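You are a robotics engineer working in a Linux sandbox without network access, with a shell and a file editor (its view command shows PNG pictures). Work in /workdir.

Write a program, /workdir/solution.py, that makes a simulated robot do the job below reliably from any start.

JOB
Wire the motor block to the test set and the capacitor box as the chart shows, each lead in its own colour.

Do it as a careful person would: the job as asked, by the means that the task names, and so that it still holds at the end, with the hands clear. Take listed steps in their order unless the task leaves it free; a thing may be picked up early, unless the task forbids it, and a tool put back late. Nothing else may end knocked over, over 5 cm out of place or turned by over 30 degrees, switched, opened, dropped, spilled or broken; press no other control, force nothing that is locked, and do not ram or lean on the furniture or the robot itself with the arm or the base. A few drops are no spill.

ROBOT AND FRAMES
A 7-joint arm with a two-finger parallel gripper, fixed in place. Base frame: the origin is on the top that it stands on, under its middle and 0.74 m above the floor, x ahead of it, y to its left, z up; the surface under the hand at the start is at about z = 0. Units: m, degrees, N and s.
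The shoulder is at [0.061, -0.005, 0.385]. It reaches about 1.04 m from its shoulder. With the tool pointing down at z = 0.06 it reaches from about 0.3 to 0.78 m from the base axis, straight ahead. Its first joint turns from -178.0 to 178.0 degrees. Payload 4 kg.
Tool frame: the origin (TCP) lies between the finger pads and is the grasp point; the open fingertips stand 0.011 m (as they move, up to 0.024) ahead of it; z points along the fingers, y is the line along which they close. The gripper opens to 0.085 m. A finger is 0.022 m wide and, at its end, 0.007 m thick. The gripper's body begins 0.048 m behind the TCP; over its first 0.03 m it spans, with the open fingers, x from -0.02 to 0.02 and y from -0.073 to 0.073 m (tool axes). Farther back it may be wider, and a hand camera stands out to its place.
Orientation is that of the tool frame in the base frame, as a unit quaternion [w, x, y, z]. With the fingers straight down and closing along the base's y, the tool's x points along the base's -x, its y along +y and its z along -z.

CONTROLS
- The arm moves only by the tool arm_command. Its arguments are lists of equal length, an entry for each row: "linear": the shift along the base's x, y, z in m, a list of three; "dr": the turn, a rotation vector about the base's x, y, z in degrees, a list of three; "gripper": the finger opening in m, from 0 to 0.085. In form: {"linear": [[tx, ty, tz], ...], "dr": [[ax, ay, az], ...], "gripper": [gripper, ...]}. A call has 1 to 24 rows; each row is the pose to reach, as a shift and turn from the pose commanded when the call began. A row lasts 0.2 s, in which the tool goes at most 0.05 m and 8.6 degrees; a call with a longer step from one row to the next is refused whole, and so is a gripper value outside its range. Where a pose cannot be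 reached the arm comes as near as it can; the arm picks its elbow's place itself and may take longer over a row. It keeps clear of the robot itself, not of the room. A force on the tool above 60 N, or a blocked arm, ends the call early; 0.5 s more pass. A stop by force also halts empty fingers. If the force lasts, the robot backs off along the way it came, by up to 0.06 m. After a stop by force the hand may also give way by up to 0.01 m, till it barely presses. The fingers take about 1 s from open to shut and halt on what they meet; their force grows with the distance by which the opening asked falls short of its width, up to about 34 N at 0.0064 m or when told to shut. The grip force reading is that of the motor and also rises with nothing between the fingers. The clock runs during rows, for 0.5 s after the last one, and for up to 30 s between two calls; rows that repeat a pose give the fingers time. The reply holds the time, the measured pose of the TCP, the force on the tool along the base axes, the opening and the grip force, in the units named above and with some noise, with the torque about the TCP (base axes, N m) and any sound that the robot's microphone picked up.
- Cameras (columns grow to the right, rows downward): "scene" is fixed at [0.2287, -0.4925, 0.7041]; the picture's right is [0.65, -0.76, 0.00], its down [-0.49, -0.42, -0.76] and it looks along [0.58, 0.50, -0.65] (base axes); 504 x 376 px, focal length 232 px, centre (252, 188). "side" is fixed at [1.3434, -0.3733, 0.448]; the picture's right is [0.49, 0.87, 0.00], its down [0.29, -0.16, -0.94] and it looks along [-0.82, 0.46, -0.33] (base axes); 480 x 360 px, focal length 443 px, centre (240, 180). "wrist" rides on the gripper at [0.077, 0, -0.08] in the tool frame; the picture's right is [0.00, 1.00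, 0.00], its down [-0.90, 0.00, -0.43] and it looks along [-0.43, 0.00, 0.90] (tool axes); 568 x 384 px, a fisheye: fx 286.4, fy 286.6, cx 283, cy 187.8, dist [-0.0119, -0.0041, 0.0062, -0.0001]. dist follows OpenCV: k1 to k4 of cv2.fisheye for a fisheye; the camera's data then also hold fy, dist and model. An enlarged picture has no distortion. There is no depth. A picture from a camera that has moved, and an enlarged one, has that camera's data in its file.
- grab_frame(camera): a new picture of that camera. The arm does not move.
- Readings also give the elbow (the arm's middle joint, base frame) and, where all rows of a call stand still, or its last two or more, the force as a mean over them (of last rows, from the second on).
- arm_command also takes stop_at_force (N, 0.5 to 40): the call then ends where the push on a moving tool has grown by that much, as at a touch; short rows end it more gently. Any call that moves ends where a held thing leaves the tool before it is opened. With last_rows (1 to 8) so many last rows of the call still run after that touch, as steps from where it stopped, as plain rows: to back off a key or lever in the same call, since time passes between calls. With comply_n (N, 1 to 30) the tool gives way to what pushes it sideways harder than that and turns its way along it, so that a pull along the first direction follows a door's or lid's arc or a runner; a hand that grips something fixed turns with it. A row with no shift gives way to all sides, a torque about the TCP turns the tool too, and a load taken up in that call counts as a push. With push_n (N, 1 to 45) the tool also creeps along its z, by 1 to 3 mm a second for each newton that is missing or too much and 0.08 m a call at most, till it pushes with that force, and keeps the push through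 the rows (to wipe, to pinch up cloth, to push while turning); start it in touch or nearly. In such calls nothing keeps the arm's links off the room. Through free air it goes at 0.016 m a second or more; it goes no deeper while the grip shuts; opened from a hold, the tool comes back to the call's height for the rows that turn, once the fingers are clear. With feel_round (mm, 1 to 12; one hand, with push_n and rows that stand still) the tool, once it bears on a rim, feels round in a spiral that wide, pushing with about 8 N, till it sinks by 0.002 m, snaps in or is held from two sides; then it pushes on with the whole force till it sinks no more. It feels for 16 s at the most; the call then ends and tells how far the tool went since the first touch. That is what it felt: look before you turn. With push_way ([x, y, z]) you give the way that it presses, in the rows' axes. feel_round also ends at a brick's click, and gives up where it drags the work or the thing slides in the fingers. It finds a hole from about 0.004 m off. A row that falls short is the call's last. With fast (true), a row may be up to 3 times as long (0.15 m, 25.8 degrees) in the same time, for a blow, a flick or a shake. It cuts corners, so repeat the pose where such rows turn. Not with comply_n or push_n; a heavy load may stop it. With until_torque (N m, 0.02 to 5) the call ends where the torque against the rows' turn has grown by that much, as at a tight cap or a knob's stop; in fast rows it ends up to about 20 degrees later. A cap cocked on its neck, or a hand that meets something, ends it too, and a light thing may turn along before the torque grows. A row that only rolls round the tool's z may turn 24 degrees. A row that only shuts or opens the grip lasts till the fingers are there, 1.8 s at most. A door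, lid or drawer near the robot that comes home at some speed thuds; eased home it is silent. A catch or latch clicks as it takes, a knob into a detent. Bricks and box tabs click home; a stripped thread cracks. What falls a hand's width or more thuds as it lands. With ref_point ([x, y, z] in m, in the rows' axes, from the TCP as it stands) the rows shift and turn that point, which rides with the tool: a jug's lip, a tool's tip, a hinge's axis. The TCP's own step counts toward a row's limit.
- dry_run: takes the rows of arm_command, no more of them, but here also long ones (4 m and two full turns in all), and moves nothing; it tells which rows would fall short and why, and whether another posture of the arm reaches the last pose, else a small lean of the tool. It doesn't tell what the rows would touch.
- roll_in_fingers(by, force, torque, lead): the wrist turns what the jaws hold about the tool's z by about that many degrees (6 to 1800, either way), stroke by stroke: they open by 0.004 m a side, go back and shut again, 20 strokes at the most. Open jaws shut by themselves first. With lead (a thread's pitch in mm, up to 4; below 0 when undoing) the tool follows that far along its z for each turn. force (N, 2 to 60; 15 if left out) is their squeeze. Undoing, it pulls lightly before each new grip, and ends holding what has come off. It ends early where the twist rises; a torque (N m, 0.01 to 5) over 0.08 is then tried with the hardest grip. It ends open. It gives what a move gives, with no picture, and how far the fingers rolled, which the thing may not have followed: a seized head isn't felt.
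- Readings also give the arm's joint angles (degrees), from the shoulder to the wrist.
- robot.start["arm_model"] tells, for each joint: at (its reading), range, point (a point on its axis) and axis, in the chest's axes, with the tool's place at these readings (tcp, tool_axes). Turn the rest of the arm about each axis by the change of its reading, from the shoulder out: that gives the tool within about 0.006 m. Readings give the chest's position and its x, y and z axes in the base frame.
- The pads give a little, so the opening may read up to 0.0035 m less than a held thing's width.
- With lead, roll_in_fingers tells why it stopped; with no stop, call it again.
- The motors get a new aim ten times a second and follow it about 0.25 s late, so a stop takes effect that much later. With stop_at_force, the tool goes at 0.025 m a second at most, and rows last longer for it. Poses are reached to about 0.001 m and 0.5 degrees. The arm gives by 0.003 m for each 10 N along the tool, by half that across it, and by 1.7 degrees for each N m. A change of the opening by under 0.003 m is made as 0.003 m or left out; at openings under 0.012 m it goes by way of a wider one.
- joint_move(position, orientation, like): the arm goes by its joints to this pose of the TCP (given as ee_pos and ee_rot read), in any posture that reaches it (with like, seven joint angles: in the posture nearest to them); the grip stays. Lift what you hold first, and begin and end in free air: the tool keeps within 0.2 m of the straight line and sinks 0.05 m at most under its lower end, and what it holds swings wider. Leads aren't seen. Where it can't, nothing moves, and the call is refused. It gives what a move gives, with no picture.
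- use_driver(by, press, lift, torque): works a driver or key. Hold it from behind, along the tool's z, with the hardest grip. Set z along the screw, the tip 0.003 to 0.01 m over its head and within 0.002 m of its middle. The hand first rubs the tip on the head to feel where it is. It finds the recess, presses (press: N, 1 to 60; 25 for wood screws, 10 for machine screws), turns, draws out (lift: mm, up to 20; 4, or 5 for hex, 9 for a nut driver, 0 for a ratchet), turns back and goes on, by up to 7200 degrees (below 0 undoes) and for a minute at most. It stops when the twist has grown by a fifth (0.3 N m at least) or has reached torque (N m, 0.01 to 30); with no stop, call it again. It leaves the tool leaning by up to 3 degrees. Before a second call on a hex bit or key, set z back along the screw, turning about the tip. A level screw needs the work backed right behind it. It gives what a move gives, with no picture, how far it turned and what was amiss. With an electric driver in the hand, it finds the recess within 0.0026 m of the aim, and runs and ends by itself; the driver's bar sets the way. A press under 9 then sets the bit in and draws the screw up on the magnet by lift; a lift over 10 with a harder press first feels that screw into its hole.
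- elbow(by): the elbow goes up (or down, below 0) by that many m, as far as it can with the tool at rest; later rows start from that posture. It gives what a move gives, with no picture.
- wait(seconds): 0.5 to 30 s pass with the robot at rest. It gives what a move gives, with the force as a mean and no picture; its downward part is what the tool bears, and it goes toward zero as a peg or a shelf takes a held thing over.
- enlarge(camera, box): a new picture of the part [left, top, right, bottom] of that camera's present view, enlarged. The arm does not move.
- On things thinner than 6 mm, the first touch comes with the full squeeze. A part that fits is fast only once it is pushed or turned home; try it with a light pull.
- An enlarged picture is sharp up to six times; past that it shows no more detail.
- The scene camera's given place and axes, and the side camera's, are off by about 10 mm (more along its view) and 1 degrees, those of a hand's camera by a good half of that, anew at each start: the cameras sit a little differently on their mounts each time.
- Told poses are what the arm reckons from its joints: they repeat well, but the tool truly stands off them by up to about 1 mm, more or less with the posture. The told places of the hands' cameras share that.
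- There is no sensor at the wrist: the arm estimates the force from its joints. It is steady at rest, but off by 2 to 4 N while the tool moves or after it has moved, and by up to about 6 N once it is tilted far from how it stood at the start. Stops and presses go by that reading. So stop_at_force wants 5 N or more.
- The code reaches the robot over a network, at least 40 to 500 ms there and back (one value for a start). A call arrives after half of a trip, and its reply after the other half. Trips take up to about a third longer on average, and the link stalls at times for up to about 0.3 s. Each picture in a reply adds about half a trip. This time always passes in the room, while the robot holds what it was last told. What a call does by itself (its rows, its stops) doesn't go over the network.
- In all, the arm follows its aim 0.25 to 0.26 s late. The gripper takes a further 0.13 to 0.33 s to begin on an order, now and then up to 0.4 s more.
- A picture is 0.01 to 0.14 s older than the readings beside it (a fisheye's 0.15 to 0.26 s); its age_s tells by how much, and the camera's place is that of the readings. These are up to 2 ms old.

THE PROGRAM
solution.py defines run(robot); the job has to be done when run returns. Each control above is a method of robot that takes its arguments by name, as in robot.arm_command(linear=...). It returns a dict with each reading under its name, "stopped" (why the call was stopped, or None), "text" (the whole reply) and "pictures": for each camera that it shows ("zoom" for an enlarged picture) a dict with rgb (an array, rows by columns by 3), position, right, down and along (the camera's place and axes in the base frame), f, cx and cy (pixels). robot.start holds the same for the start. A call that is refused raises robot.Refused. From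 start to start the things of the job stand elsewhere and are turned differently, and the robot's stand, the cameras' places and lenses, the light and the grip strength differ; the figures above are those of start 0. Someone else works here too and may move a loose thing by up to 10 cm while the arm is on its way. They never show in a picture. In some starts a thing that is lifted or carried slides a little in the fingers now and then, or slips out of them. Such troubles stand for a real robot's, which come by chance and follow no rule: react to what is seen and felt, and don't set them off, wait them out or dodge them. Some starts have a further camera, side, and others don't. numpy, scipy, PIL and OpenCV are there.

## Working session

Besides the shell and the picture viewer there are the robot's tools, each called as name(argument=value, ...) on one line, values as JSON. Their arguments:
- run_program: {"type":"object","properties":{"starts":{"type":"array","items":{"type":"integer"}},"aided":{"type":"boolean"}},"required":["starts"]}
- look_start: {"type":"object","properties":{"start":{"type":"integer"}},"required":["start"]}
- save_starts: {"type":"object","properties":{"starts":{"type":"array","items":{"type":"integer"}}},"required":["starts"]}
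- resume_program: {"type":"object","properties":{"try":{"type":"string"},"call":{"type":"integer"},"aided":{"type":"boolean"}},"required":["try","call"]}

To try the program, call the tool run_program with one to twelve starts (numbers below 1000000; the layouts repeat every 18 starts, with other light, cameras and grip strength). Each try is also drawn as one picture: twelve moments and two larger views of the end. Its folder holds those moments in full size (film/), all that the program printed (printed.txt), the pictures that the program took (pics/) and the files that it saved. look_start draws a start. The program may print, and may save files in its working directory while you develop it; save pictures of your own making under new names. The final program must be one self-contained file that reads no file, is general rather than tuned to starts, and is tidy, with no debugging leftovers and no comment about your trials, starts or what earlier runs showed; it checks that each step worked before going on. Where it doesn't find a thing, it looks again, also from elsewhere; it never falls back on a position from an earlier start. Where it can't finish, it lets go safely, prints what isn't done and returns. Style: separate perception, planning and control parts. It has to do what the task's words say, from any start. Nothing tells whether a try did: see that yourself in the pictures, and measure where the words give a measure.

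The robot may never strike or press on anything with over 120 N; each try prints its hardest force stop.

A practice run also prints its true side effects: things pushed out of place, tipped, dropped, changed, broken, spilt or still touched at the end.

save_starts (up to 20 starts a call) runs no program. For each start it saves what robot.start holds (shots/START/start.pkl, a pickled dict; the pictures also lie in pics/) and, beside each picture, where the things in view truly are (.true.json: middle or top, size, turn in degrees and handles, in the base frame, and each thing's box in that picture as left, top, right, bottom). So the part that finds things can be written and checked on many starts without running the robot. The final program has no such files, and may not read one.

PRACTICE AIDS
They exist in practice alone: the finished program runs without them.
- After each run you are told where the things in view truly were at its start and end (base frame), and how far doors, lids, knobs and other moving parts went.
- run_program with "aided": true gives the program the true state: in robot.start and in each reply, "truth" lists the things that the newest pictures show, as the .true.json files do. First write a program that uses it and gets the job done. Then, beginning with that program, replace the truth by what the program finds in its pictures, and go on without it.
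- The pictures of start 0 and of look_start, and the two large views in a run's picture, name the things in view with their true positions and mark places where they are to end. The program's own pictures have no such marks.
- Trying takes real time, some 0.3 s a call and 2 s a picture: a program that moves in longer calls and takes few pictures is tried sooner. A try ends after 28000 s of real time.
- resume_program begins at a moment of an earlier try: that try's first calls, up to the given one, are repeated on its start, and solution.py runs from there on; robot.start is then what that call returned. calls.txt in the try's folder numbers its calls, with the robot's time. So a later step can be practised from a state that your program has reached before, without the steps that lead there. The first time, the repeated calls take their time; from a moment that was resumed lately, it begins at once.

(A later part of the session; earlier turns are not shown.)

View /workdir/tmp/m_side0.png

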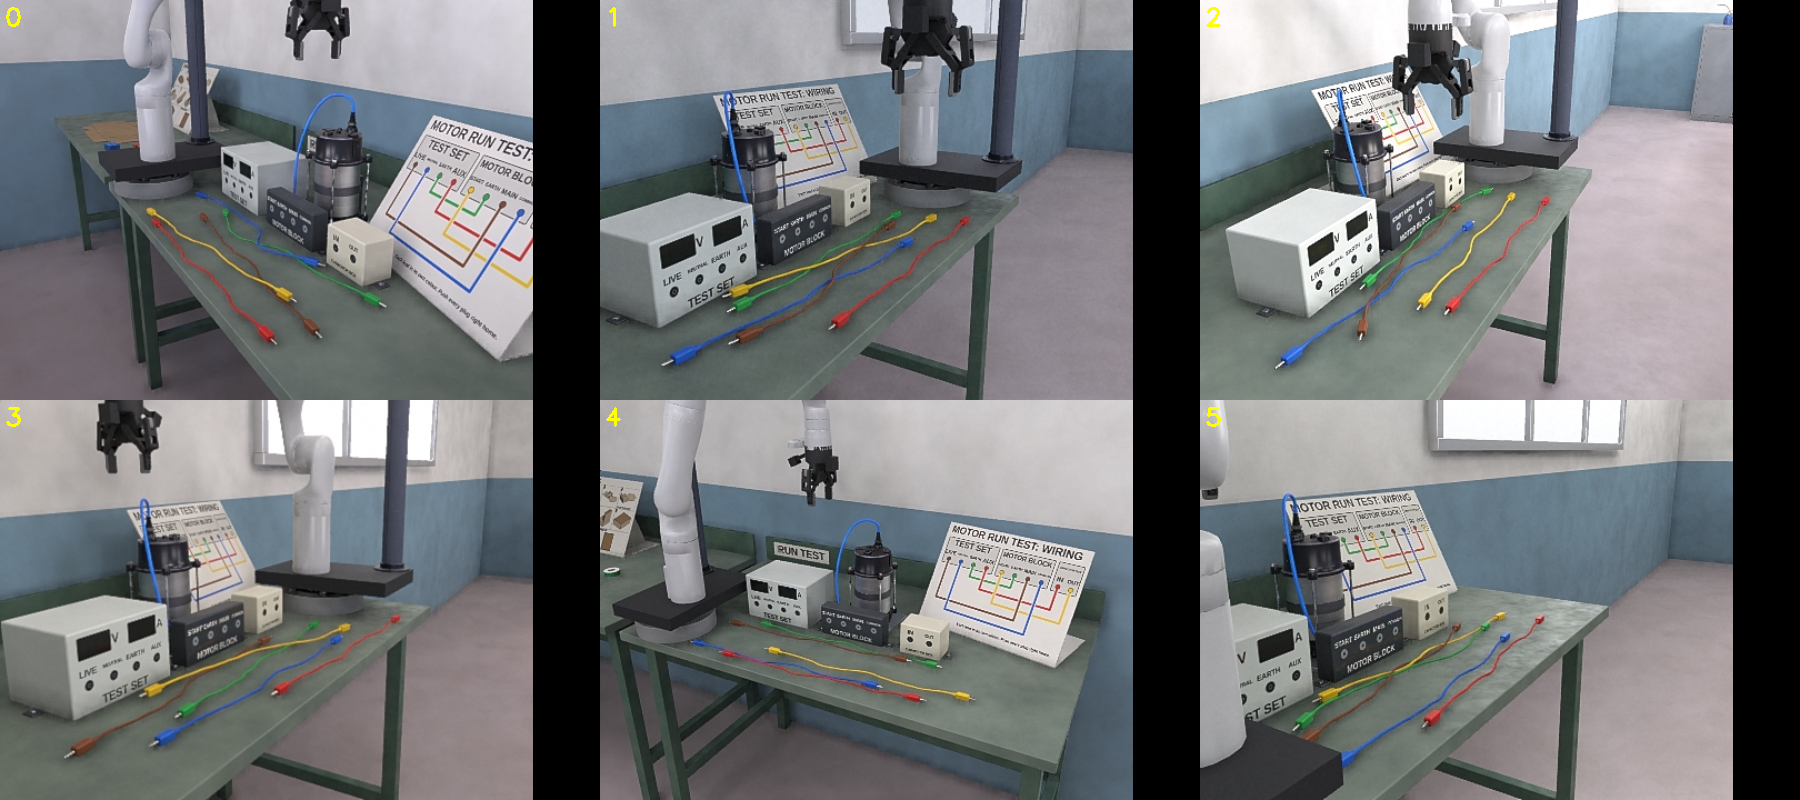

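View /workdir/tmp/m_scene0.png

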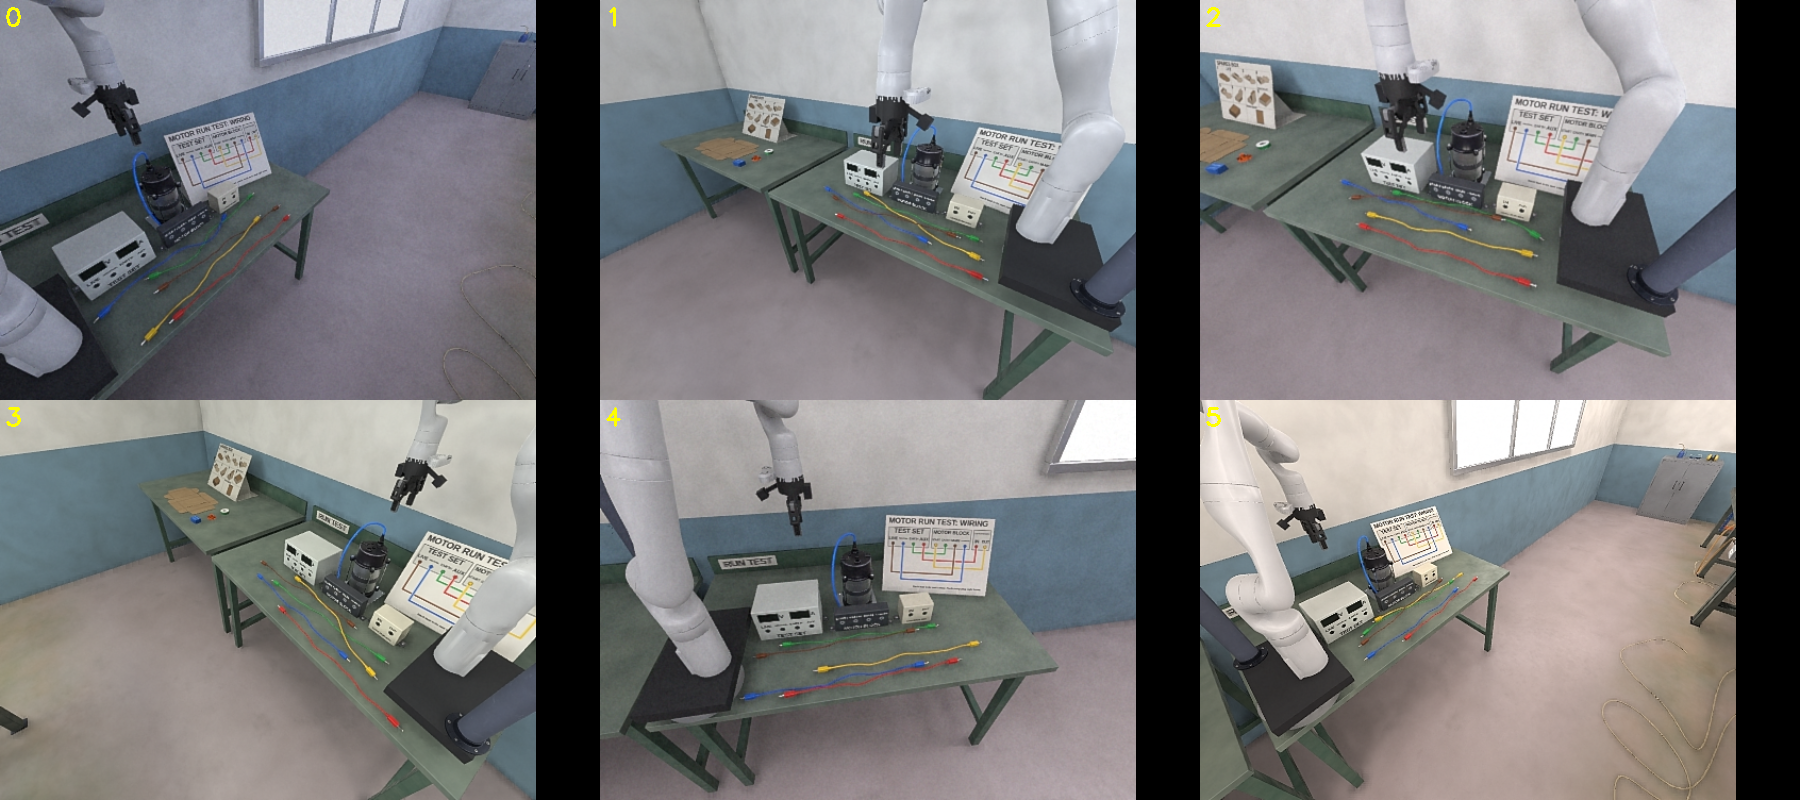

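View /workdir/tmp/m_side1.png

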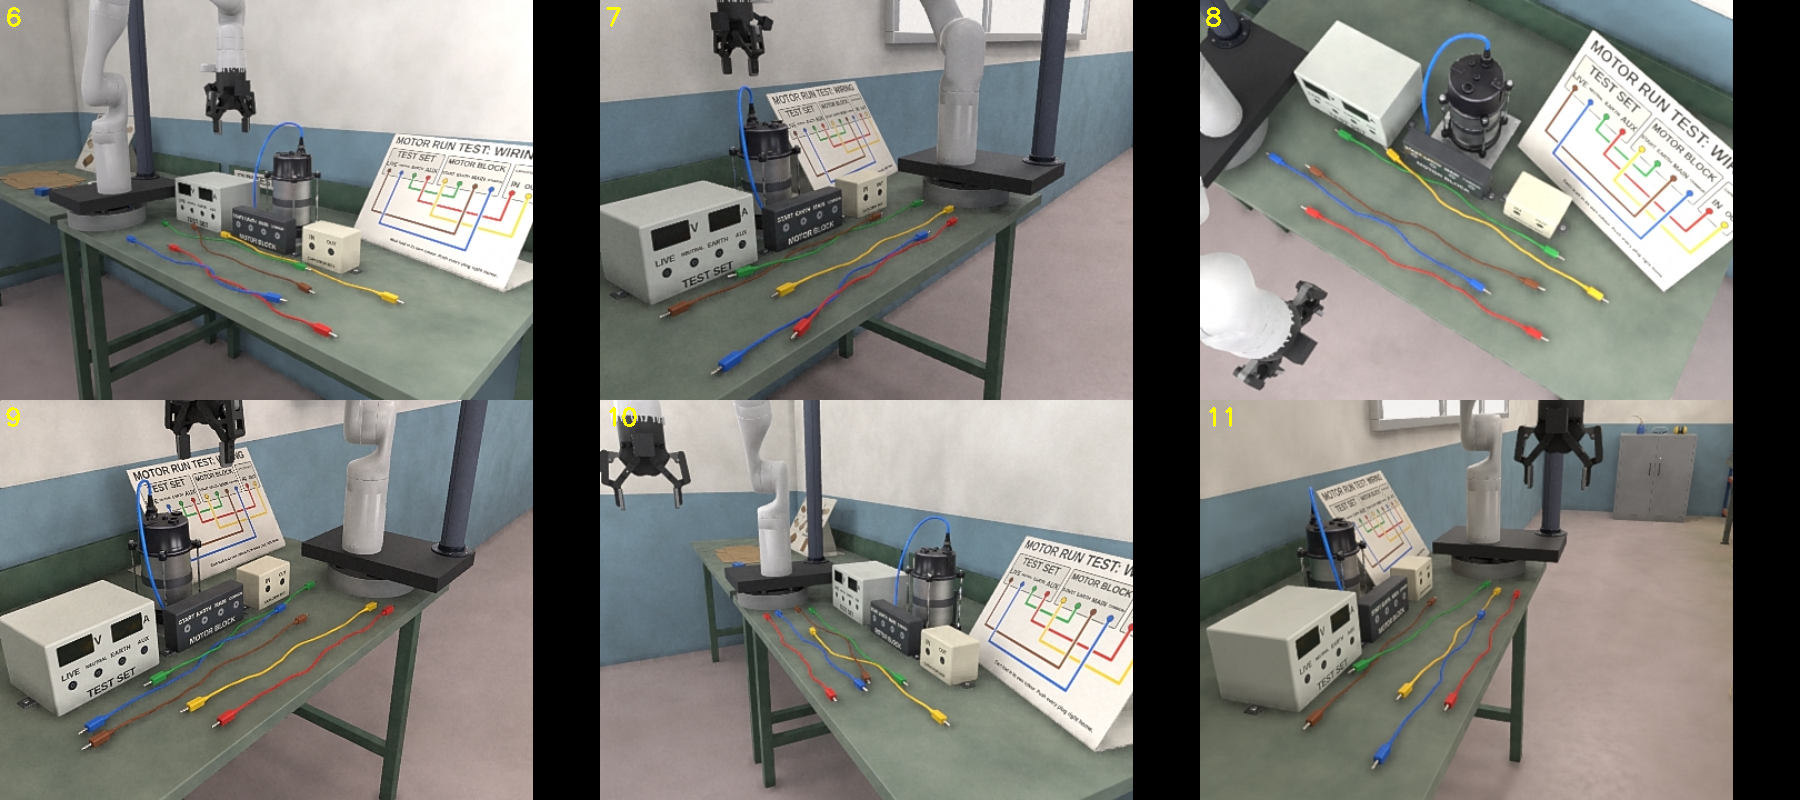

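View /workdir/tmp/m_side2.png

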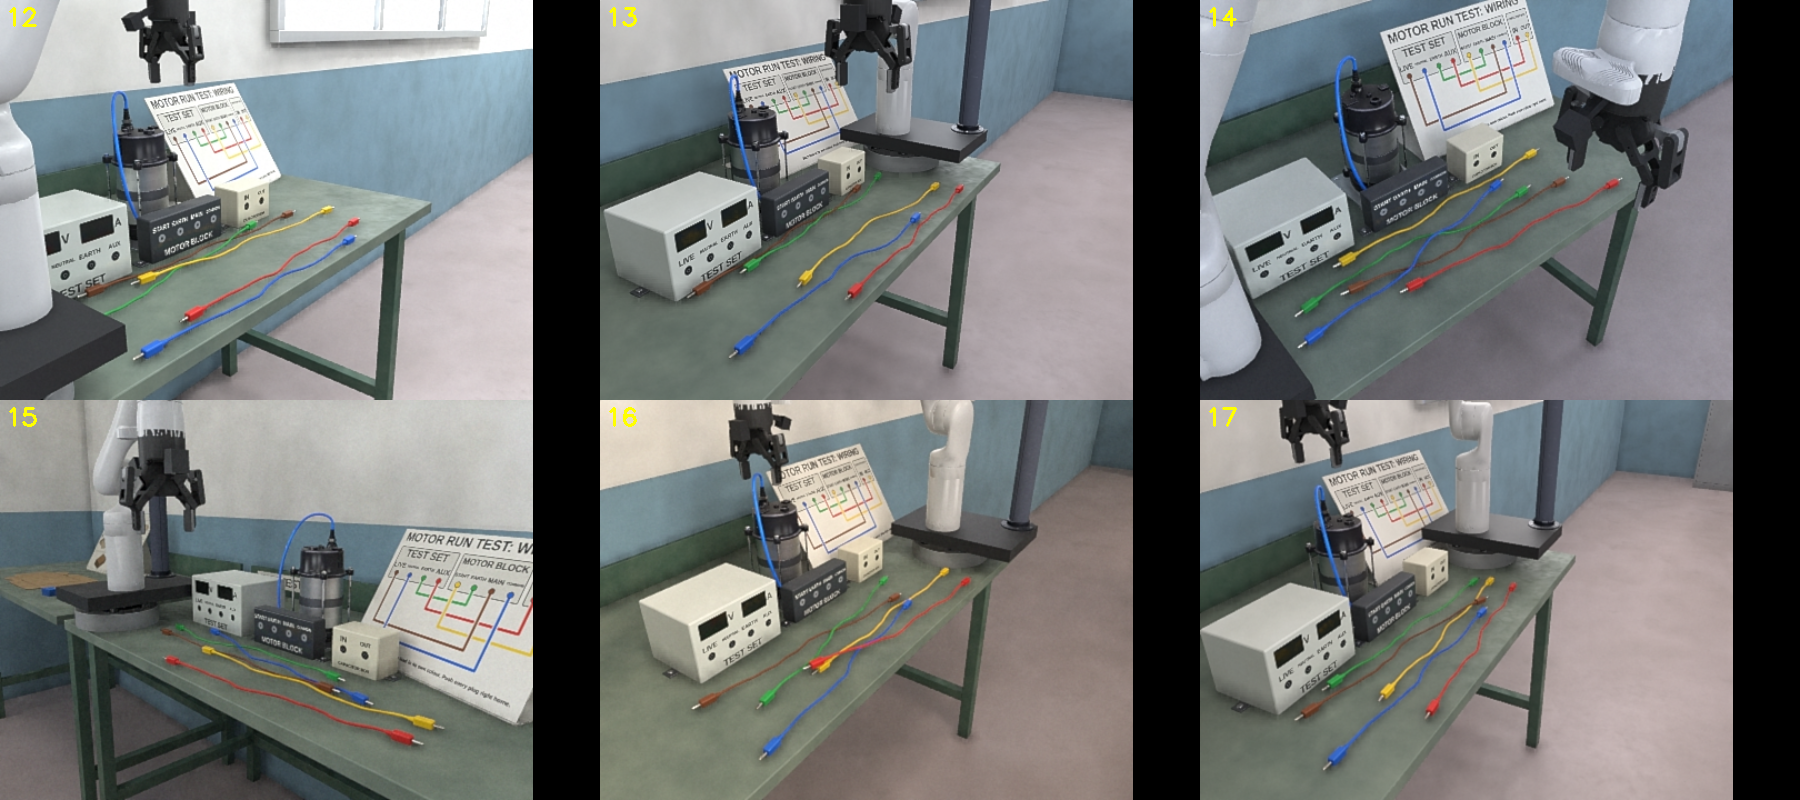

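```bash
cd /workdir; python3 -c "
import json,glob
for i in range(18):
    T={}
    for f in glob.glob(f'shots/{i}/pics/*.true.json'):
        for t in json.load(open(f))['things']:
            T[(t['name'],tuple(t.get('centre',t.get('top',[]))))]=t
    print('start',i)
    for k,t in sorted(T.items()):
        if 'lead' in k[0]: continue
        print('  ',k[0],k[1],t.get('yaw'),t.get('tilt'),t.get('foot_top_z'))
" | head -220
```

```text
start 0
   blue test plug (0.147, 0.083, 0.007) -71.0 90 [0.0, 0.013]
   blue test plug (0.632, 0.121, 0.008) 96.0 85 [-0.001, 0.018]
   brown test plug (0.301, 0.028, 0.007) -164.0 90 [0.0, 0.013]
   brown test plug (0.812, -0.002, 0.007) 126.0 90 [0.0, 0.013]
   green test plug (0.302, 0.087, 0.007) 96.0 90 [0.0, 0.013]
   green test plug (0.796, 0.133, 0.007) 166.0 90 [0.0, 0.013]
   red test plug (0.282, -0.081, 0.007) -173.0 90 [0.0, 0.013]
   red test plug (0.794, -0.07, 0.007) 167.0 90 [0.0, 0.013]
   yellow test plug (0.205, -0.071, 0.007) -113.0 90 [0.0, 0.013]
   yellow test plug (0.71, 0.013, 0.007) 9.0 90 [0.0, 0.013]
start 1
   blue test plug (0.342, 0.11, 0.007) -7.0 90 [0.0, 0.013]
   blue test plug (0.848, 0.037, 0.007) -4.0 90 [0.0, 0.013]
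   brown test plug (0.266, 0.034, 0.007) -120.0 90 [0.0, 0.013]
   brown test plug (0.771, 0.075, 0.007) -9.0 90 [0.0, 0.013]
   green test plug (0.195, 0.011, 0.007) -38.0 90 [0.0, 0.013]
   green test plug (0.705, 0.007, 0.007) 124.0 90 [0.0, 0.013]
   red test plug (0.16, 0.163, 0.007) -14.0 90 [0.0, 0.013]
   red test plug (0.672, 0.163, 0.007) 9.0 90 [0.0, 0.013]
   yellow test plug (0.178, 0.092, 0.007) -74.0 90 [0.0, 0.013]
   yellow test plug (0.673, -0.029, 0.007) 98.0 90 [0.0, 0.013]
start 2
   blue test plug (0.391, 0.092, 0.007) -11.0 90 [0.0, 0.013]
   blue test plug (0.901, 0.042, 0.007) -30.0 90 [0.0, 0.013]
   brown test plug (0.302, 0.022, 0.007) -11.0 90 [0.0, 0.013]
   brown test plug (0.805, 0.098, 0.007) -153.0 89 [0.0, 0.014]
   green test plug (0.176, 0.047, 0.007) -56.0 90 [0.0, 0.013]
   green test plug (0.682, 0.026, 0.007) 23.0 90 [0.0, 0.013]
   red test plug (0.181, 0.205, 0.007) -16.0 90 [0.0, 0.013]
   red test plug (0.693, 0.195, 0.007) 7.0 90 [0.0, 0.013]
   yellow test plug (0.188, 0.119, 0.007) -13.0 90 [0.0, 0.013]
   yellow test plug (0.699, 0.147, 0.007) 9.0 90 [0.0, 0.013]
start 3
   blue test plug (0.279, 0.171, 0.007) -9.0 90 [0.0, 0.013]
   blue test plug (0.791, 0.153, 0.007) 2.0 90 [0.0, 0.013]
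   brown test plug (0.355, 0.043, 0.007) -26.0 90 [0.0, 0.013]
   brown test plug (0.864, 0.079, 0.007) 16.0 90 [0.0, 0.013]
   green test plug (0.2, 0.079, 0.007) -23.0 90 [0.0, 0.013]
   green test plug (0.711, 0.123, 0.007) 17.0 90 [0.0, 0.013]
   red test plug (0.057, 0.224, 0.007) -17.0 90 [0.0, 0.013]
   red test plug (0.569, 0.203, 0.007) 6.0 90 [0.0, 0.013]
   wiring chart (0.16, -0.278, 0.133) -174.0 0 [0.0, 0.265]
   yellow test plug (0.188, 0.149, 0.007) -75.0 90 [0.0, 0.013]
   yellow test plug (0.678, 0.027, 0.007) 91.0 90 [0.0, 0.013]
start 4
   blue test plug (0.137, -0.061, 0.007) -172.0 90 [0.0, 0.013]
   blue test plug (0.648, -0.031, 0.007) 172.0 90 [0.0, 0.013]
   brown test plug (0.149, 0.079, 0.007) -168.0 90 [0.0, 0.013]
   brown test plug (0.66, 0.11, 0.007) 170.0 90 [0.0, 0.013]
   green test plug (0.227, 0.114, 0.007) -139.0 90 [0.0, 0.013]
   green test plug (0.739, 0.119, 0.007) 93.0 90 [0.0, 0.013]
   red test plug (0.246, -0.071, 0.007) -165.0 90 [0.0, 0.013]
   red test plug (0.757, -0.036, 0.007) 170.0 90 [0.0, 0.013]
   yellow test plug (0.342, -0.003, 0.007) -172.0 90 [0.0, 0.013]
   yellow test plug (0.854, 0.019, 0.007) 166.0 90 [0.0, 0.013]
start 5
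   blue test plug (0.219, -0.029, 0.007) -174.0 90 [0.0, 0.013]
   blue test plug (0.73, 0.005, 0.007) -175.0 90 [0.0, 0.013]
   brown test plug (0.238, 0.047, 0.007) 115.0 90 [0.0, 0.013]
   brown test plug (0.739, 0.125, 0.007) 19.0 90 [0.0, 0.013]
   green test plug (0.269, 0.089, 0.007) -108.0 90 [0.0, 0.013]
   green test plug (0.771, 0.073, 0.007) -127.0 90 [0.0, 0.013]
   red test plug (0.366, -0.062, 0.007) -166.0 90 [0.0, 0.013]
   red test plug (0.875, -0.009, 0.007) -179.0 90 [0.0, 0.013]
   yellow test plug (0.346, 0.12, 0.007) 92.0 90 [0.0, 0.013]
   yellow test plug (0.853, 0.079, 0.007) 94.0 90 [0.0, 0.013]
start 6
   blue test plug (0.225, -0.049, 0.007) 96.0 90 [0.0, 0.013]
   blue test plug (0.728, -0.036, 0.007) -81.0 90 [0.0, 0.013]
   brown test plug (0.252, 0.133, 0.007) -32.0 90 [0.0, 0.013]
   brown test plug (0.742, 0.036, 0.007) 115.0 90 [0.0, 0.013]
   green test plug (0.164, 0.092, 0.007) 118.0 90 [0.0, 0.013]
   green test plug (0.664, 0.115, 0.007) 116.0 90 [0.0, 0.013]
   red test plug (0.361, -0.01, 0.007) -90.0 90 [0.0, 0.013]
   red test plug (0.863, -0.065, 0.007) 80.0 90 [0.0, 0.013]
   yellow test plug (0.371, 0.145, 0.007) -177.0 90 [0.0, 0.013]
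   yellow test plug (0.882, 0.113, 0.007) 160.0 90 [0.0, 0.013]
start 7
   blue test plug (0.321, 0.076, 0.007) -70.0 90 [0.0, 0.013]
   blue test plug (0.828, 0.116, 0.007) -22.0 90 [0.0, 0.013]
   brown test plug (0.286, -0.07, 0.007) -167.0 90 [0.0, 0.013]
   brown test plug (0.795, -0.051, 0.007) 54.0 90 [0.0, 0.013]
   green test plug (0.148, -0.048, 0.007) -121.0 90 [0.0, 0.013]
   green test plug (0.655, -0.075, 0.007) 167.0 89 [0.0, 0.013]
   red test plug (0.211, 0.082, 0.007) 17.0 90 [0.0, 0.013]
   red test plug (0.718, 0.131, 0.007) -126.0 90 [0.0, 0.013]
   wiring chart (0.132, -0.332, 0.133) -169.0 0 [0.0, 0.265]
   yellow test plug (0.144, 0.035, 0.007) -17.0 90 [0.0, 0.013]
   yellow test plug (0.656, 0.029, 0.007) 5.0 90 [0.0, 0.013]
start 8
   blue test plug (0.158, 0.004, 0.007) -175.0 90 [0.0, 0.013]
   blue test plug (0.67, -0.008, 0.007) 177.0 90 [0.0, 0.013]
   brown test plug (0.249, 0.025, 0.007) -178.0 90 [0.0, 0.013]
   brown test plug (0.759, 0.05, 0.007) 170.0 90 [0.0, 0.013]
   green test plug (0.251, 0.126, 0.007) 149.0 90 [0.0, 0.013]
   green test plug (0.763, 0.126, 0.007) -145.0 90 [0.0, 0.013]
   red test plug (0.299, -0.053, 0.007) -169.0 90 [0.0, 0.013]
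   red test plug (0.81, -0.031, 0.007) 168.0 90 [0.0, 0.013]
   yellow test plug (0.367, 0.141, 0.007) -12.0 90 [0.0, 0.013]
   yellow test plug (0.876, 0.096, 0.007) -169.0 90 [0.0, 0.013]
start 9
   blue test plug (0.28, -0.067, 0.007) 73.0 90 [0.0, 0.013]
   blue test plug (0.789, -0.037, 0.007) 27.0 90 [0.0, 0.013]
   brown test plug (0.293, -0.001, 0.007) -25.0 90 [0.0, 0.013]
   brown test plug (0.805, -0.001, 0.007) 20.0 90 [0.0, 0.013]
   green test plug (0.135, -0.09, 0.007) -81.0 90 [0.0, 0.013]
   green test plug (0.643, -0.06, 0.007) 144.0 90 [0.0, 0.013]
   red test plug (0.137, 0.122, 0.007) -16.0 90 [0.0, 0.013]
   red test plug (0.649, 0.108, 0.007) 7.0 90 [0.0, 0.013]
   yellow test plug (0.144, 0.084, 0.007) -21.0 90 [0.0, 0.013]
   yellow test plug (0.655, 0.045, 0.007) 1.0 90 [0.0, 0.013]
start 10
   blue test plug (0.162, -0.029, 0.007) -174.0 90 [0.0, 0.013]
   blue test plug (0.673, -0.011, 0.007) 175.0 90 [0.0, 0.013]
   brown test plug (0.147, 0.034, 0.007) -93.0 90 [0.0, 0.013]
   brown test plug (0.649, 0.014, 0.007) 0.0 90 [0.0, 0.013]
   green test plug (0.175, 0.069, 0.007) -155.0 90 [0.0, 0.013]
   green test plug (0.687, 0.072, 0.007) 156.0 90 [0.0, 0.013]
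   red test plug (0.174, -0.066, 0.007) -173.0 90 [0.0, 0.013]
   red test plug (0.686, -0.077, 0.007) 164.0 90 [0.0, 0.013]
   yellow test plug (0.344, 0.01, 0.007) 105.0 90 [0.0, 0.013]
   yellow test plug (0.841, 0.059, 0.007) 129.0 90 [0.0, 0.013]
start 11
   blue test plug (0.36, 0.075, 0.007) -8.0 90 [0.0, 0.013]
   blue test plug (0.872, 0.072, 0.007) 4.0 90 [0.0, 0.013]
   brown test plug (0.312, -0.062, 0.007) -43.0 90 [0.0, 0.013]
   brown test plug (0.824, -0.065, 0.007) 36.0 90 [0.0, 0.013]
   green test plug (0.157, 0.035, 0.007) -25.0 90 [0.0, 0.013]
   green test plug (0.657, -0.077, 0.007) 167.0 90 [0.0, 0.013]
   red test plug (0.21, 0.127, 0.007) -15.0 90 [0.0, 0.013]
   red test plug (0.722, 0.121, 0.007) 8.0 90 [0.0, 0.013]
   yellow test plug (0.203, 0.075, 0.007) -21.0 90 [0.0, 0.013]
   yellow test plug (0.714, 0.037, 0.007) 1.0 90 [0.0, 0.013]
start 12
   blue test plug (0.2, -0.07, 0.007) -177.0 90 [0.0, 0.013]
   blue test plug (0.712, -0.079, 0.007) 172.0 90 [0.0, 0.013]
   brown test plug (0.258, 0.137, 0.007) -161.0 90 [0.0, 0.013]
   brown test plug (0.77, 0.113, 0.007) -168.0 90 [0.0, 0.013]
   green test plug (0.156, 0.049, 0.007) -144.0 90 [0.0, 0.013]
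   green test plug (0.661, 0.134, 0.007) 11.0 89 [0.0, 0.014]
   red test plug (0.302, -0.047, 0.007) -170.0 90 [0.0, 0.013]
   red test plug (0.814, -0.033, 0.007) 167.0 90 [0.0, 0.013]
   wiring chart (0.818, 0.383, 0.133) 13.0 0 [0.0, 0.265]
   yellow test plug (0.34, 0.106, 0.007) -6.0 89 [0.0, 0.014]
   yellow test plug (0.85, 0.058, 0.007) 163.0 90 [0.0, 0.013]
start 13
   blue test plug (0.329, 0.202, 0.007) 26.0 90 [0.0, 0.013]
   blue test plug (0.836, 0.168, 0.007) 2.0 90 [0.0, 0.013]
   brown test plug (0.26, 0.01, 0.007) -138.0 90 [0.0, 0.013]
   brown test plug (0.768, 0.01, 0.007) 72.0 90 [0.0, 0.013]
   green test plug (0.162, 0.015, 0.007) -39.0 90 [0.0, 0.013]
   green test plug (0.67, 0.032, 0.007) -33.0 90 [0.0, 0.013]
   red test plug (0.126, 0.227, 0.007) -14.0 90 [0.0, 0.013]
   red test plug (0.638, 0.233, 0.007) 9.0 90 [0.0, 0.013]
   yellow test plug (0.144, 0.169, 0.007) -2.0 90 [0.0, 0.013]
   yellow test plug (0.651, 0.14, 0.007) 20.0 90 [0.0, 0.013]
start 14
   blue test plug (0.18, 0.009, 0.007) 62.0 90 [0.0, 0.013]
   blue test plug (0.68, 0.101, 0.007) -111.0 90 [0.0, 0.013]
   brown test plug (0.288, 0.053, 0.007) -93.0 90 [0.0, 0.013]
   brown test plug (0.795, 0.018, 0.007) 66.0 90 [0.0, 0.013]
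   green test plug (0.205, 0.07, 0.007) -51.0 90 [0.0, 0.013]
   green test plug (0.709, 0.049, 0.007) -178.0 90 [0.0, 0.013]
   red test plug (0.37, -0.01, 0.007) -177.0 90 [0.0, 0.013]
   red test plug (0.879, -0.062, 0.007) 160.0 90 [0.0, 0.013]
   yellow test plug (0.312, 0.122, 0.007) -172.0 90 [0.0, 0.013]
   yellow test plug (0.824, 0.133, 0.007) 165.0 90 [0.0, 0.013]
start 15
   blue test plug (0.278, 0.122, 0.007) -6.0 90 [0.0, 0.013]
   blue test plug (0.782, 0.054, 0.007) 173.0 90 [0.0, 0.013]
   brown test plug (0.2, 0.031, 0.007) -160.0 90 [0.0, 0.013]
   brown test plug (0.712, 0.049, 0.007) 171.0 90 [0.0, 0.013]
   green test plug (0.182, 0.081, 0.007) 143.0 90 [0.0, 0.013]
   green test plug (0.686, 0.101, 0.007) 100.0 90 [0.0, 0.013]
   red test plug (0.397, -0.075, 0.007) -164.0 90 [0.0, 0.013]
   red test plug (0.905, -0.012, 0.007) 173.0 90 [0.0, 0.013]
   yellow test plug (0.392, 0.02, 0.007) -171.0 90 [0.0, 0.013]
   yellow test plug (0.902, 0.052, 0.007) 173.0 90 [0.0, 0.013]
start 16
   blue test plug (0.343, 0.061, 0.007) -3.0 90 [0.0, 0.013]
   blue test plug (0.85, 0.119, 0.007) 18.0 90 [0.0, 0.013]
   brown test plug (0.332, 0.019, 0.007) -41.0 90 [0.0, 0.013]
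   brown test plug (0.838, -0.05, 0.007) 24.0 90 [0.0, 0.013]
   green test plug (0.271, -0.053, 0.007) 104.0 90 [0.0, 0.013]
   green test plug (0.775, 0.032, 0.007) -90.0 90 [0.0, 0.013]
   red test plug (0.156, 0.124, 0.007) 4.0 90 [0.0, 0.013]
   red test plug (0.659, 0.047, 0.02) -23.0 90 [0.013, 0.026]
   wiring chart (0.159, -0.295, 0.133) -178.0 0 [0.0, 0.265]
   yellow test plug (0.136, 0.053, 0.007) -12.0 90 [0.0, 0.013]
   yellow test plug (0.648, 0.052, 0.007) -18.0 90 [0.0, 0.013]
start 17
   blue test plug (0.332, 0.157, 0.007) -8.0 90 [0.0, 0.013]
   blue test plug (0.844, 0.151, 0.007) 4.0 90 [0.0, 0.013]
   brown test plug (0.28, 0.13, 0.007) -45.0 90 [0.0, 0.013]
   brown test plug (0.782, 0.042, 0.007) 4.0 90 [0.0, 0.013]
   green test plug (0.19, 0.069, 0.007) -28.0 90 [0.0, 0.013]
   green test plug (0.7, 0.026, 0.007) 19.0 90 [0.0, 0.013]
   red test plug (0.175, 0.171, 0.007) -8.0 90 [0.0, 0.013]
   red test plug (0.684, 0.224, 0.007) 15.0 90 [0.0, 0.013]
   yellow test plug (0.169, 0.105, 0.007) -9.0 90 [0.0, 0.013]
   yellow test plug (0.681, 0.129, 0.007) 14.0 90 [0.0, 0.013]
```

```bash
cd /workdir; python3 -c "
import pickle
for i in range(18):
    s=pickle.load(open(f'shots/{i}/start.pkl','rb'))
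    print(i,s['ee_pos'],s['joint angles'],s['chest position'],s['chest axes'][0],s['arm_model']['point'][0])
"
mkdir -p dev; cat > dev/base.py <<'EOF'
import numpy as np, cv2, pickle
from scipy.spatial.transform import Rotation as Rot
Z = np.array([0., 0., 1.])
def unit(v):
    v = np.asarray(v, float); return v / np.linalg.norm(v)
def q2R(q): return Rot.from_quat([q[1], q[2], q[3], q[0]]).as_matrix()
def R2q(R):
    x, y, z, w = Rot.from_matrix(R).as_quat(); return [float(w), float(x), float(y), float(z)]
def toolR(yaw, tilt, roll=0):
    d = np.array([np.cos(np.radians(yaw)), np.sin(np.radians(yaw)), 0]); t = np.radians(tilt)
    z = np.sin(t) * d - np.cos(t) * Z; x = np.cos(t) * d + np.sin(t) * Z
    return Rot.from_rotvec(d*np.radians(roll)).as_matrix() @ np.column_stack([x, np.cross(z, x), z])
class Arm:
    def __init__(s, robot):
        s.r = robot; s.last = robot.start; s.p = np.array(s.last['ee_pos']); s.R = q2R(s.last['ee_rot']); s.g = min(0.085, s.last['finger_gap']); s.n = 0; s.log = []
    def sync(s):
        s.p = np.array(s.last['ee_pos']); s.R = q2R(s.last['ee_rot'])
    def go(s, p=None, R=None, g=None, step=0.04, ang=8, hold=0, **kw):
        p = s.p if p is None else np.asarray(p, float); R = s.R if R is None else R
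        if g is not None: s.g = g
        while True:
            d = p - s.p; rv = Rot.from_matrix(R @ s.R.T).as_rotvec(degrees=True)
            n = max(1, int(np.ceil(max(np.linalg.norm(d) / step, np.linalg.norm(rv) / ang))))
            m = min(n, 24 - hold); fr = [(i + 1) / n for i in range(m)] + [m / n] * hold
            s.last = s.r.arm_command(linear=[(d * f).tolist() for f in fr], dr=[(rv * f).tolist() for f in fr], gripper=[s.g] * len(fr), **kw)
            s.p = s.p + d * fr[-1]; s.R = Rot.from_rotvec(rv * fr[-1], degrees=True).as_matrix() @ s.R
            if s.last['stopped']:
                print('STOP', s.last['stopped']); s.sync(); return s.last
            if m == n: return s.last
    def snap(s, name, cam='wrist', box=None):
        r = s.r.grab_frame(camera=cam) if box is None else s.r.enlarge(camera=cam, box=[int(b) for b in box])
        pic = list(r['pictures'].values())[0]
        pic = dict(pic); pic['ee_pos'] = s.last['ee_pos']; pic['ee_rot'] = s.last['ee_rot']; pic['truth'] = r.get('truth'); pic['box'] = box; pic['q'] = s.last['joint angles']
        pickle.dump(pic, open(f'{name}.pkl', 'wb'))
        return r
EOF
cat > dev/e1.py <<'EOF'
def run(robot):
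    a = Arm(robot)
    r = a.snap('chart_side', 'side', [340, 90, 480, 330]); print(r['text'], {k: v for k, v in r['pictures']['zoom'].items() if k != 'rgb'}, r['pictures']['zoom']['rgb'].shape, list(r))
    r = a.snap('chart_scene', 'scene', [150, 100, 260, 190]); print(r['pictures']['zoom']['rgb'].shape)
    print(a.go([0.45, 0.0, 0.35])['text'])
    print(a.go([0.45, -0.02, 0.2], toolR(90, 60))['text'])
    a.snap('w0')
    for i, x in enumerate([0.3, 0.5, 0.68]):
        print(a.go([x, 0.08, 0.07], toolR(90, 70), hold=2)['text'])
        a.snap(f'f{i}')
        r = a.snap(f'fz{i}', box=[163, 110, 403, 290]); print({k: v for k, v in r['pictures']['zoom'].items() if k != 'rgb'}, r['pictures']['zoom']['rgb'].shape)
    r = a.snap('fzall', box=[0, 0, 568, 384]); print({k: v for k, v in r['pictures']['zoom'].items() if k != 'rgb'}, r['pictures']['zoom']['rgb'].shape)
    print(a.go([0.68, -0.03, 0.12], toolR(90, 45))['text'])
    print(a.go([0.79, -0.07, 0.06], toolR(0, 45), g=0.04, hold=2)['text'])
    r = a.snap('p0'); print(r.get('truth'))
    a.snap('pz0', box=[213, 220, 353, 384])
EOF
cat dev/base.py dev/e1.py > solution.py
```

```text
0 [0.4416, 0.249, 0.3824] [15.9, 23.6, -25.7, 83.6, 10.3, 75.1, 137.6] [-0.0002, -0.0002, 0.3847] [1.0, -0.0004, 0.0] [0.06, 0.0, -0.1283]
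1 [0.4533, 0.1905, 0.318] [0.1, 27.0, -37.6, 94.7, 17.8, 64.4, 137.7] [-0.0, -0.0001, 0.3848] [1.0, 0.0, 0.0] [0.06, 0.0, -0.1283]
2 [0.5238, 0.0809, 0.2831] [-24.7, 42.6, -60.3, 91.0, 38.9, 69.6, 137.0] [0.0002, 0.0001, 0.3849] [1.0, 0.0, 0.0] [0.06, 0.0, -0.1283]
3 [0.4566, -0.2141, 0.3573] [-7.6, 23.0, 30.5, 89.4, -12.1, 70.9, -140.0] [0.0, -0.0001, 0.385] [1.0, 0.0, 0.0] [0.06, 0.0, -0.1283]
4 [0.3169, 0.2919, 0.3412] [42.5, 15.2, -7.6, 101.4, 2.2, 63.6, 129.1] [0.0001, 0.0001, 0.3848] [1.0, -0.0004, 0.0] [0.06, 0.0, -0.1283]
5 [0.3108, 0.3385, 0.3124] [48.1, 20.9, -7.2, 99.1, 3.0, 60.1, 123.7] [0.0001, -0.0001, 0.3848] [1.0, -0.0004, 0.0] [0.06, 0.0, -0.1283]
6 [0.3834, 0.168, 0.2844] [2.4, 19.4, -31.9, 111.2, 12.7, 52.8, 139.3] [-0.0001, 0.0001, 0.3849] [1.0, -0.0004, 0.0] [0.06, 0.0, -0.1283]
7 [0.411, -0.3555, 0.3229] [-42.9, 29.6, 4.2, 82.5, -2.3, 68.0, -132.6] [-0.0, -0.0001, 0.3849] [1.0, 0.0, 0.0] [0.06, 0.0, -0.1283]
8 [0.5095, -0.2551, 0.2732] [-14.0, 36.1, 26.4, 84.1, -17.0, 63.9, -136.6] [-0.0001, -0.0001, 0.3851] [1.0, -0.0004, 0.0] [0.06, 0.0, -0.1283]
9 [0.5406, -0.0223, 0.3801] [27.4, 29.8, 49.9, 80.7, -22.7, 79.8, -157.3] [0.0002, -0.0, 0.3848] [1.0, 0.0, 0.0] [0.06, 0.0, -0.1283]
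10 [0.4496, -0.337, 0.3496] [-29.6, 30.9, 19.2, 76.4, -10.1, 74.3, -130.9] [0.0001, -0.0, 0.3847] [1.0, -0.0004, 0.0] [0.06, 0.0, -0.1283]
11 [0.4859, 0.2437, 0.3239] [11.2, 31.9, -30.2, 83.4, 16.5, 69.1, 136.5] [0.0, -0.0, 0.3848] [1.0, 0.0, 0.0] [0.06, 0.0, -0.1283]
12 [0.5071, 0.1948, 0.3247] [-0.7, 33.9, -40.3, 83.7, 22.5, 70.6, 137.7] [0.0001, 0.0001, 0.3849] [1.0, -0.0004, 0.0] [0.06, 0.0, -0.1283]
13 [0.5261, 0.1854, 0.331] [-0.4, 34.7, -37.8, 80.1, 21.4, 72.5, 141.1] [0.0, 0.0, 0.3845] [1.0, 0.0, 0.0] [0.06, 0.0, -0.1283]
14 [0.4546, -0.2971, 0.3759] [-22.3, 27.5, 24.1, 77.8, -11.2, 77.2, -133.5] [0.0001, 0.0, 0.3847] [1.0, -0.0004, 0.0] [0.06, 0.0, -0.1283]
15 [0.5219, -0.1501, 0.2881] [9.6, 34.9, 44.9, 90.0, -26.2, 66.2, -139.0] [0.0, -0.0001, 0.3848] [1.0, -0.0004, 0.0] [0.06, 0.0, -0.1283]
16 [0.4978, -0.2226, 0.2981] [-8.6, 31.9, 29.8, 87.4, -16.9, 65.5, -138.2] [0.0, -0.0001, 0.3848] [1.0, 0.0, 0.0] [0.06, 0.0, -0.1283]
17 [0.501, -0.1253, 0.3574] [12.8, 26.3, 43.9, 88.1, -18.7, 73.1, -146.4] [-0.0001, -0.0001, 0.3848] [1.0, 0.0, 0.0] [0.06, 0.0, -0.1283]
```

run_program(starts=[0], aided=true)

```text
start 0: the program ran to its end; ended at 19 s after 19 calls; force stops 0; side effects: none; picture: runs/002_start0/film.png
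truly, at the start (base frame, m): red test lead middle [0.538, -0.076, 0.003]; red test plug middle [0.282, -0.081, 0.007], turned -173.0 degrees; red test plug middle [0.794, -0.07, 0.007], turned 167.0 degrees; blue test lead middle [0.395, 0.1, 0.005]; blue test plug middle [0.147, 0.083, 0.007], turned -71.0 degrees; blue test plug middle [0.632, 0.121, 0.008], turned 96.0 degrees; yellow test lead middle [0.458, -0.029, 0.003]; yellow test plug middle [0.205, -0.071, 0.007], turned -113.0 degrees; yellow test plug middle [0.71, 0.013, 0.007], turned 9.0 degrees; brown test lead middle [0.556, 0.013, 0.003]; brown test plug middle [0.301, 0.028, 0.007], turned -164.0 degrees; brown test plug middle [0.812, -0.002, 0.007], turned 126.0 degrees; green test lead middle [0.546, 0.092, 0.003]; green test plug middle [0.302, 0.087, 0.007], turned 96.0 degrees; green test plug middle [0.796, 0.133, 0.007], turned 166.0 degrees
truly, at the end (base frame, m): red test lead middle [0.538, -0.076, 0.003]; red test plug middle [0.282, -0.081, 0.007], turned -173.0 degrees; red test plug middle [0.794, -0.07, 0.007], turned 167.0 degrees; blue test lead middle [0.395, 0.1, 0.005]; blue test plug middle [0.147, 0.083, 0.007], turned -71.0 degrees; blue test plug middle [0.632, 0.121, 0.008], turned 96.0 degrees; yellow test lead middle [0.458, -0.029, 0.003]; yellow test plug middle [0.205, -0.071, 0.007], turned -113.0 degrees; yellow test plug middle [0.71, 0.013, 0.007], turned 9.0 degrees; brown test lead middle [0.556, 0.013, 0.003]; brown test plug middle [0.301, 0.028, 0.007], turned -164.0 degrees; brown test plug middle [0.812, -0.002, 0.007], turned 126.0 degrees; green test lead middle [0.546, 0.092, 0.003]; green test plug middle [0.302, 0.087, 0.007], turned 96.0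 degrees; green test plug middle [0.796, 0.133, 0.007], turned 166.0 degrees; wiring chart middle [0.814, 0.322, 0.133], turned -12.0 degrees
ad', 'centre': [0.538, -0.076, 0.003], 'corners': [[0.308, -0.081, 0.007], [0.768, -0.071, 0.007], [0.768, -0.071, 0.007], [0.308, -0.081, 0.007]], 'top_z': 0.007}, {'name': 'red test plug', 'centre': [0.282, -0.081, 0.007], 'size': [0.013, 0.013, 0.056], 'yaw': -173.0, 'tilt': 90, 'foot_top_z': [0.0, 0.013]}, {'name': 'red test plug', 'centre': [0.794, -0.07, 0.007], 'size': [0.013, 0.013, 0.056], 'yaw': 167.0, 'tilt': 90, 'foot_top_z': [0.0, 0.013]}, {'name': 'blue test lead', 'centre': [0.395, 0.1, 0.005], 'corners': [[0.61, 0.107, 0.011], [0.61, 0.107, 0.011], [0.172, 0.091, 0.007], [0.172, 0.091, 0.007]], 'top_z': 0.012}, {'name': 'blue test plug', 'centre': [0.147, 0.083, 0.007], 'size': [0.013, 0.013, 0.056], 'yaw': -71.0, 'tilt': 90, 'foot_top_z': [0.0, 0.013]}, {'name': 'blue test plug', 'centre': [0.632, 0.121, 0.008], 'size': [0.013, 0.013, 0.056], 'yaw': 96.0, 'tilt': 85, 'foot_top_z': [-0.001, 0.018]}, {'name': 'yellow test lead', 'centre': [0.458, -0.029, 0.003], 'corners': [[0.231, -0.066, 0.007], [0.684, 0.009, 0.007], [0.684, 0.009, 0.007], [0.231, -0.066, 0.007]], 'top_z': 0.007}, {'name': 'yellow test plug', 'centre': [0.205, -0.071, 0.007], 'size': [0.013, 0.013, 0.056], 'yaw': -113.0, 'tilt': 90, 'foot_top_z': [0.0, 0.013]}, {'name': 'yellow test plug', 'centre': [0.71, 0.013, 0.007], 'size': [0.013, 0.013, 0.056], 'yaw': 9.0, 'tilt': 90, 'foot_top_z': [0.0, 0.013]}, {'name': 'brown test lead', 'centre': [0.556, 0.013, 0.003], 'corners': [[0.786, 0.0, 0.007], [0.786, 0.0, 0.007], [0.327, 0.027, 0.007], [0.327, 0.027, 0.007]], 'top_z': 0.007}, {'name': 'brown test plug', 'centre': [0.301, 0.028, 0.007], 'size':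 [0.013, 0.013, 0.056], 'yaw': -164.0, 'tilt': 90, 'foot_top_z': [0.0, 0.013]}, {'name': 'brown test plug', 'centre': [0.812, -0.002, 0.007], 'size': [0.013, 0.013, 0.056], 'yaw': 126.0, 'tilt': 90, 'foot_top_z': [0.0, 0.013]}, {'name': 'green test lead', 'centre': [0.546, 0.092, 0.003], 'corners': [[0.327, 0.078, 0.007], [0.77, 0.13, 0.007], [0.77, 0.13, 0.007], [0.327, 0.078, 0.007]], 'top_z': 0.007}, {'name': 'green test plug', 'centre': [0.302, 0.087, 0.007], 'size': [0.013, 0.013, 0.056], 'yaw': 96.0, 'tilt': 90, 'foot_top_z': [0.0, 0.013]}, {'name': 'green test plug', 'centre': [0.796, 0.133, 0.007], 'size': [0.013, 0.013, 0.056], 'yaw': 166.0, 'tilt': 90, 'foot_top_z': [0.0, 0.013]}, {'name': 'wiring chart', 'centre': [0.814, 0.322, 0.133], 'size': [0.42, 0.193, 0.265], 'yaw': -12.0, 'tilt': 0, 'foot_top_z': [0.0, 0.265]}]
```

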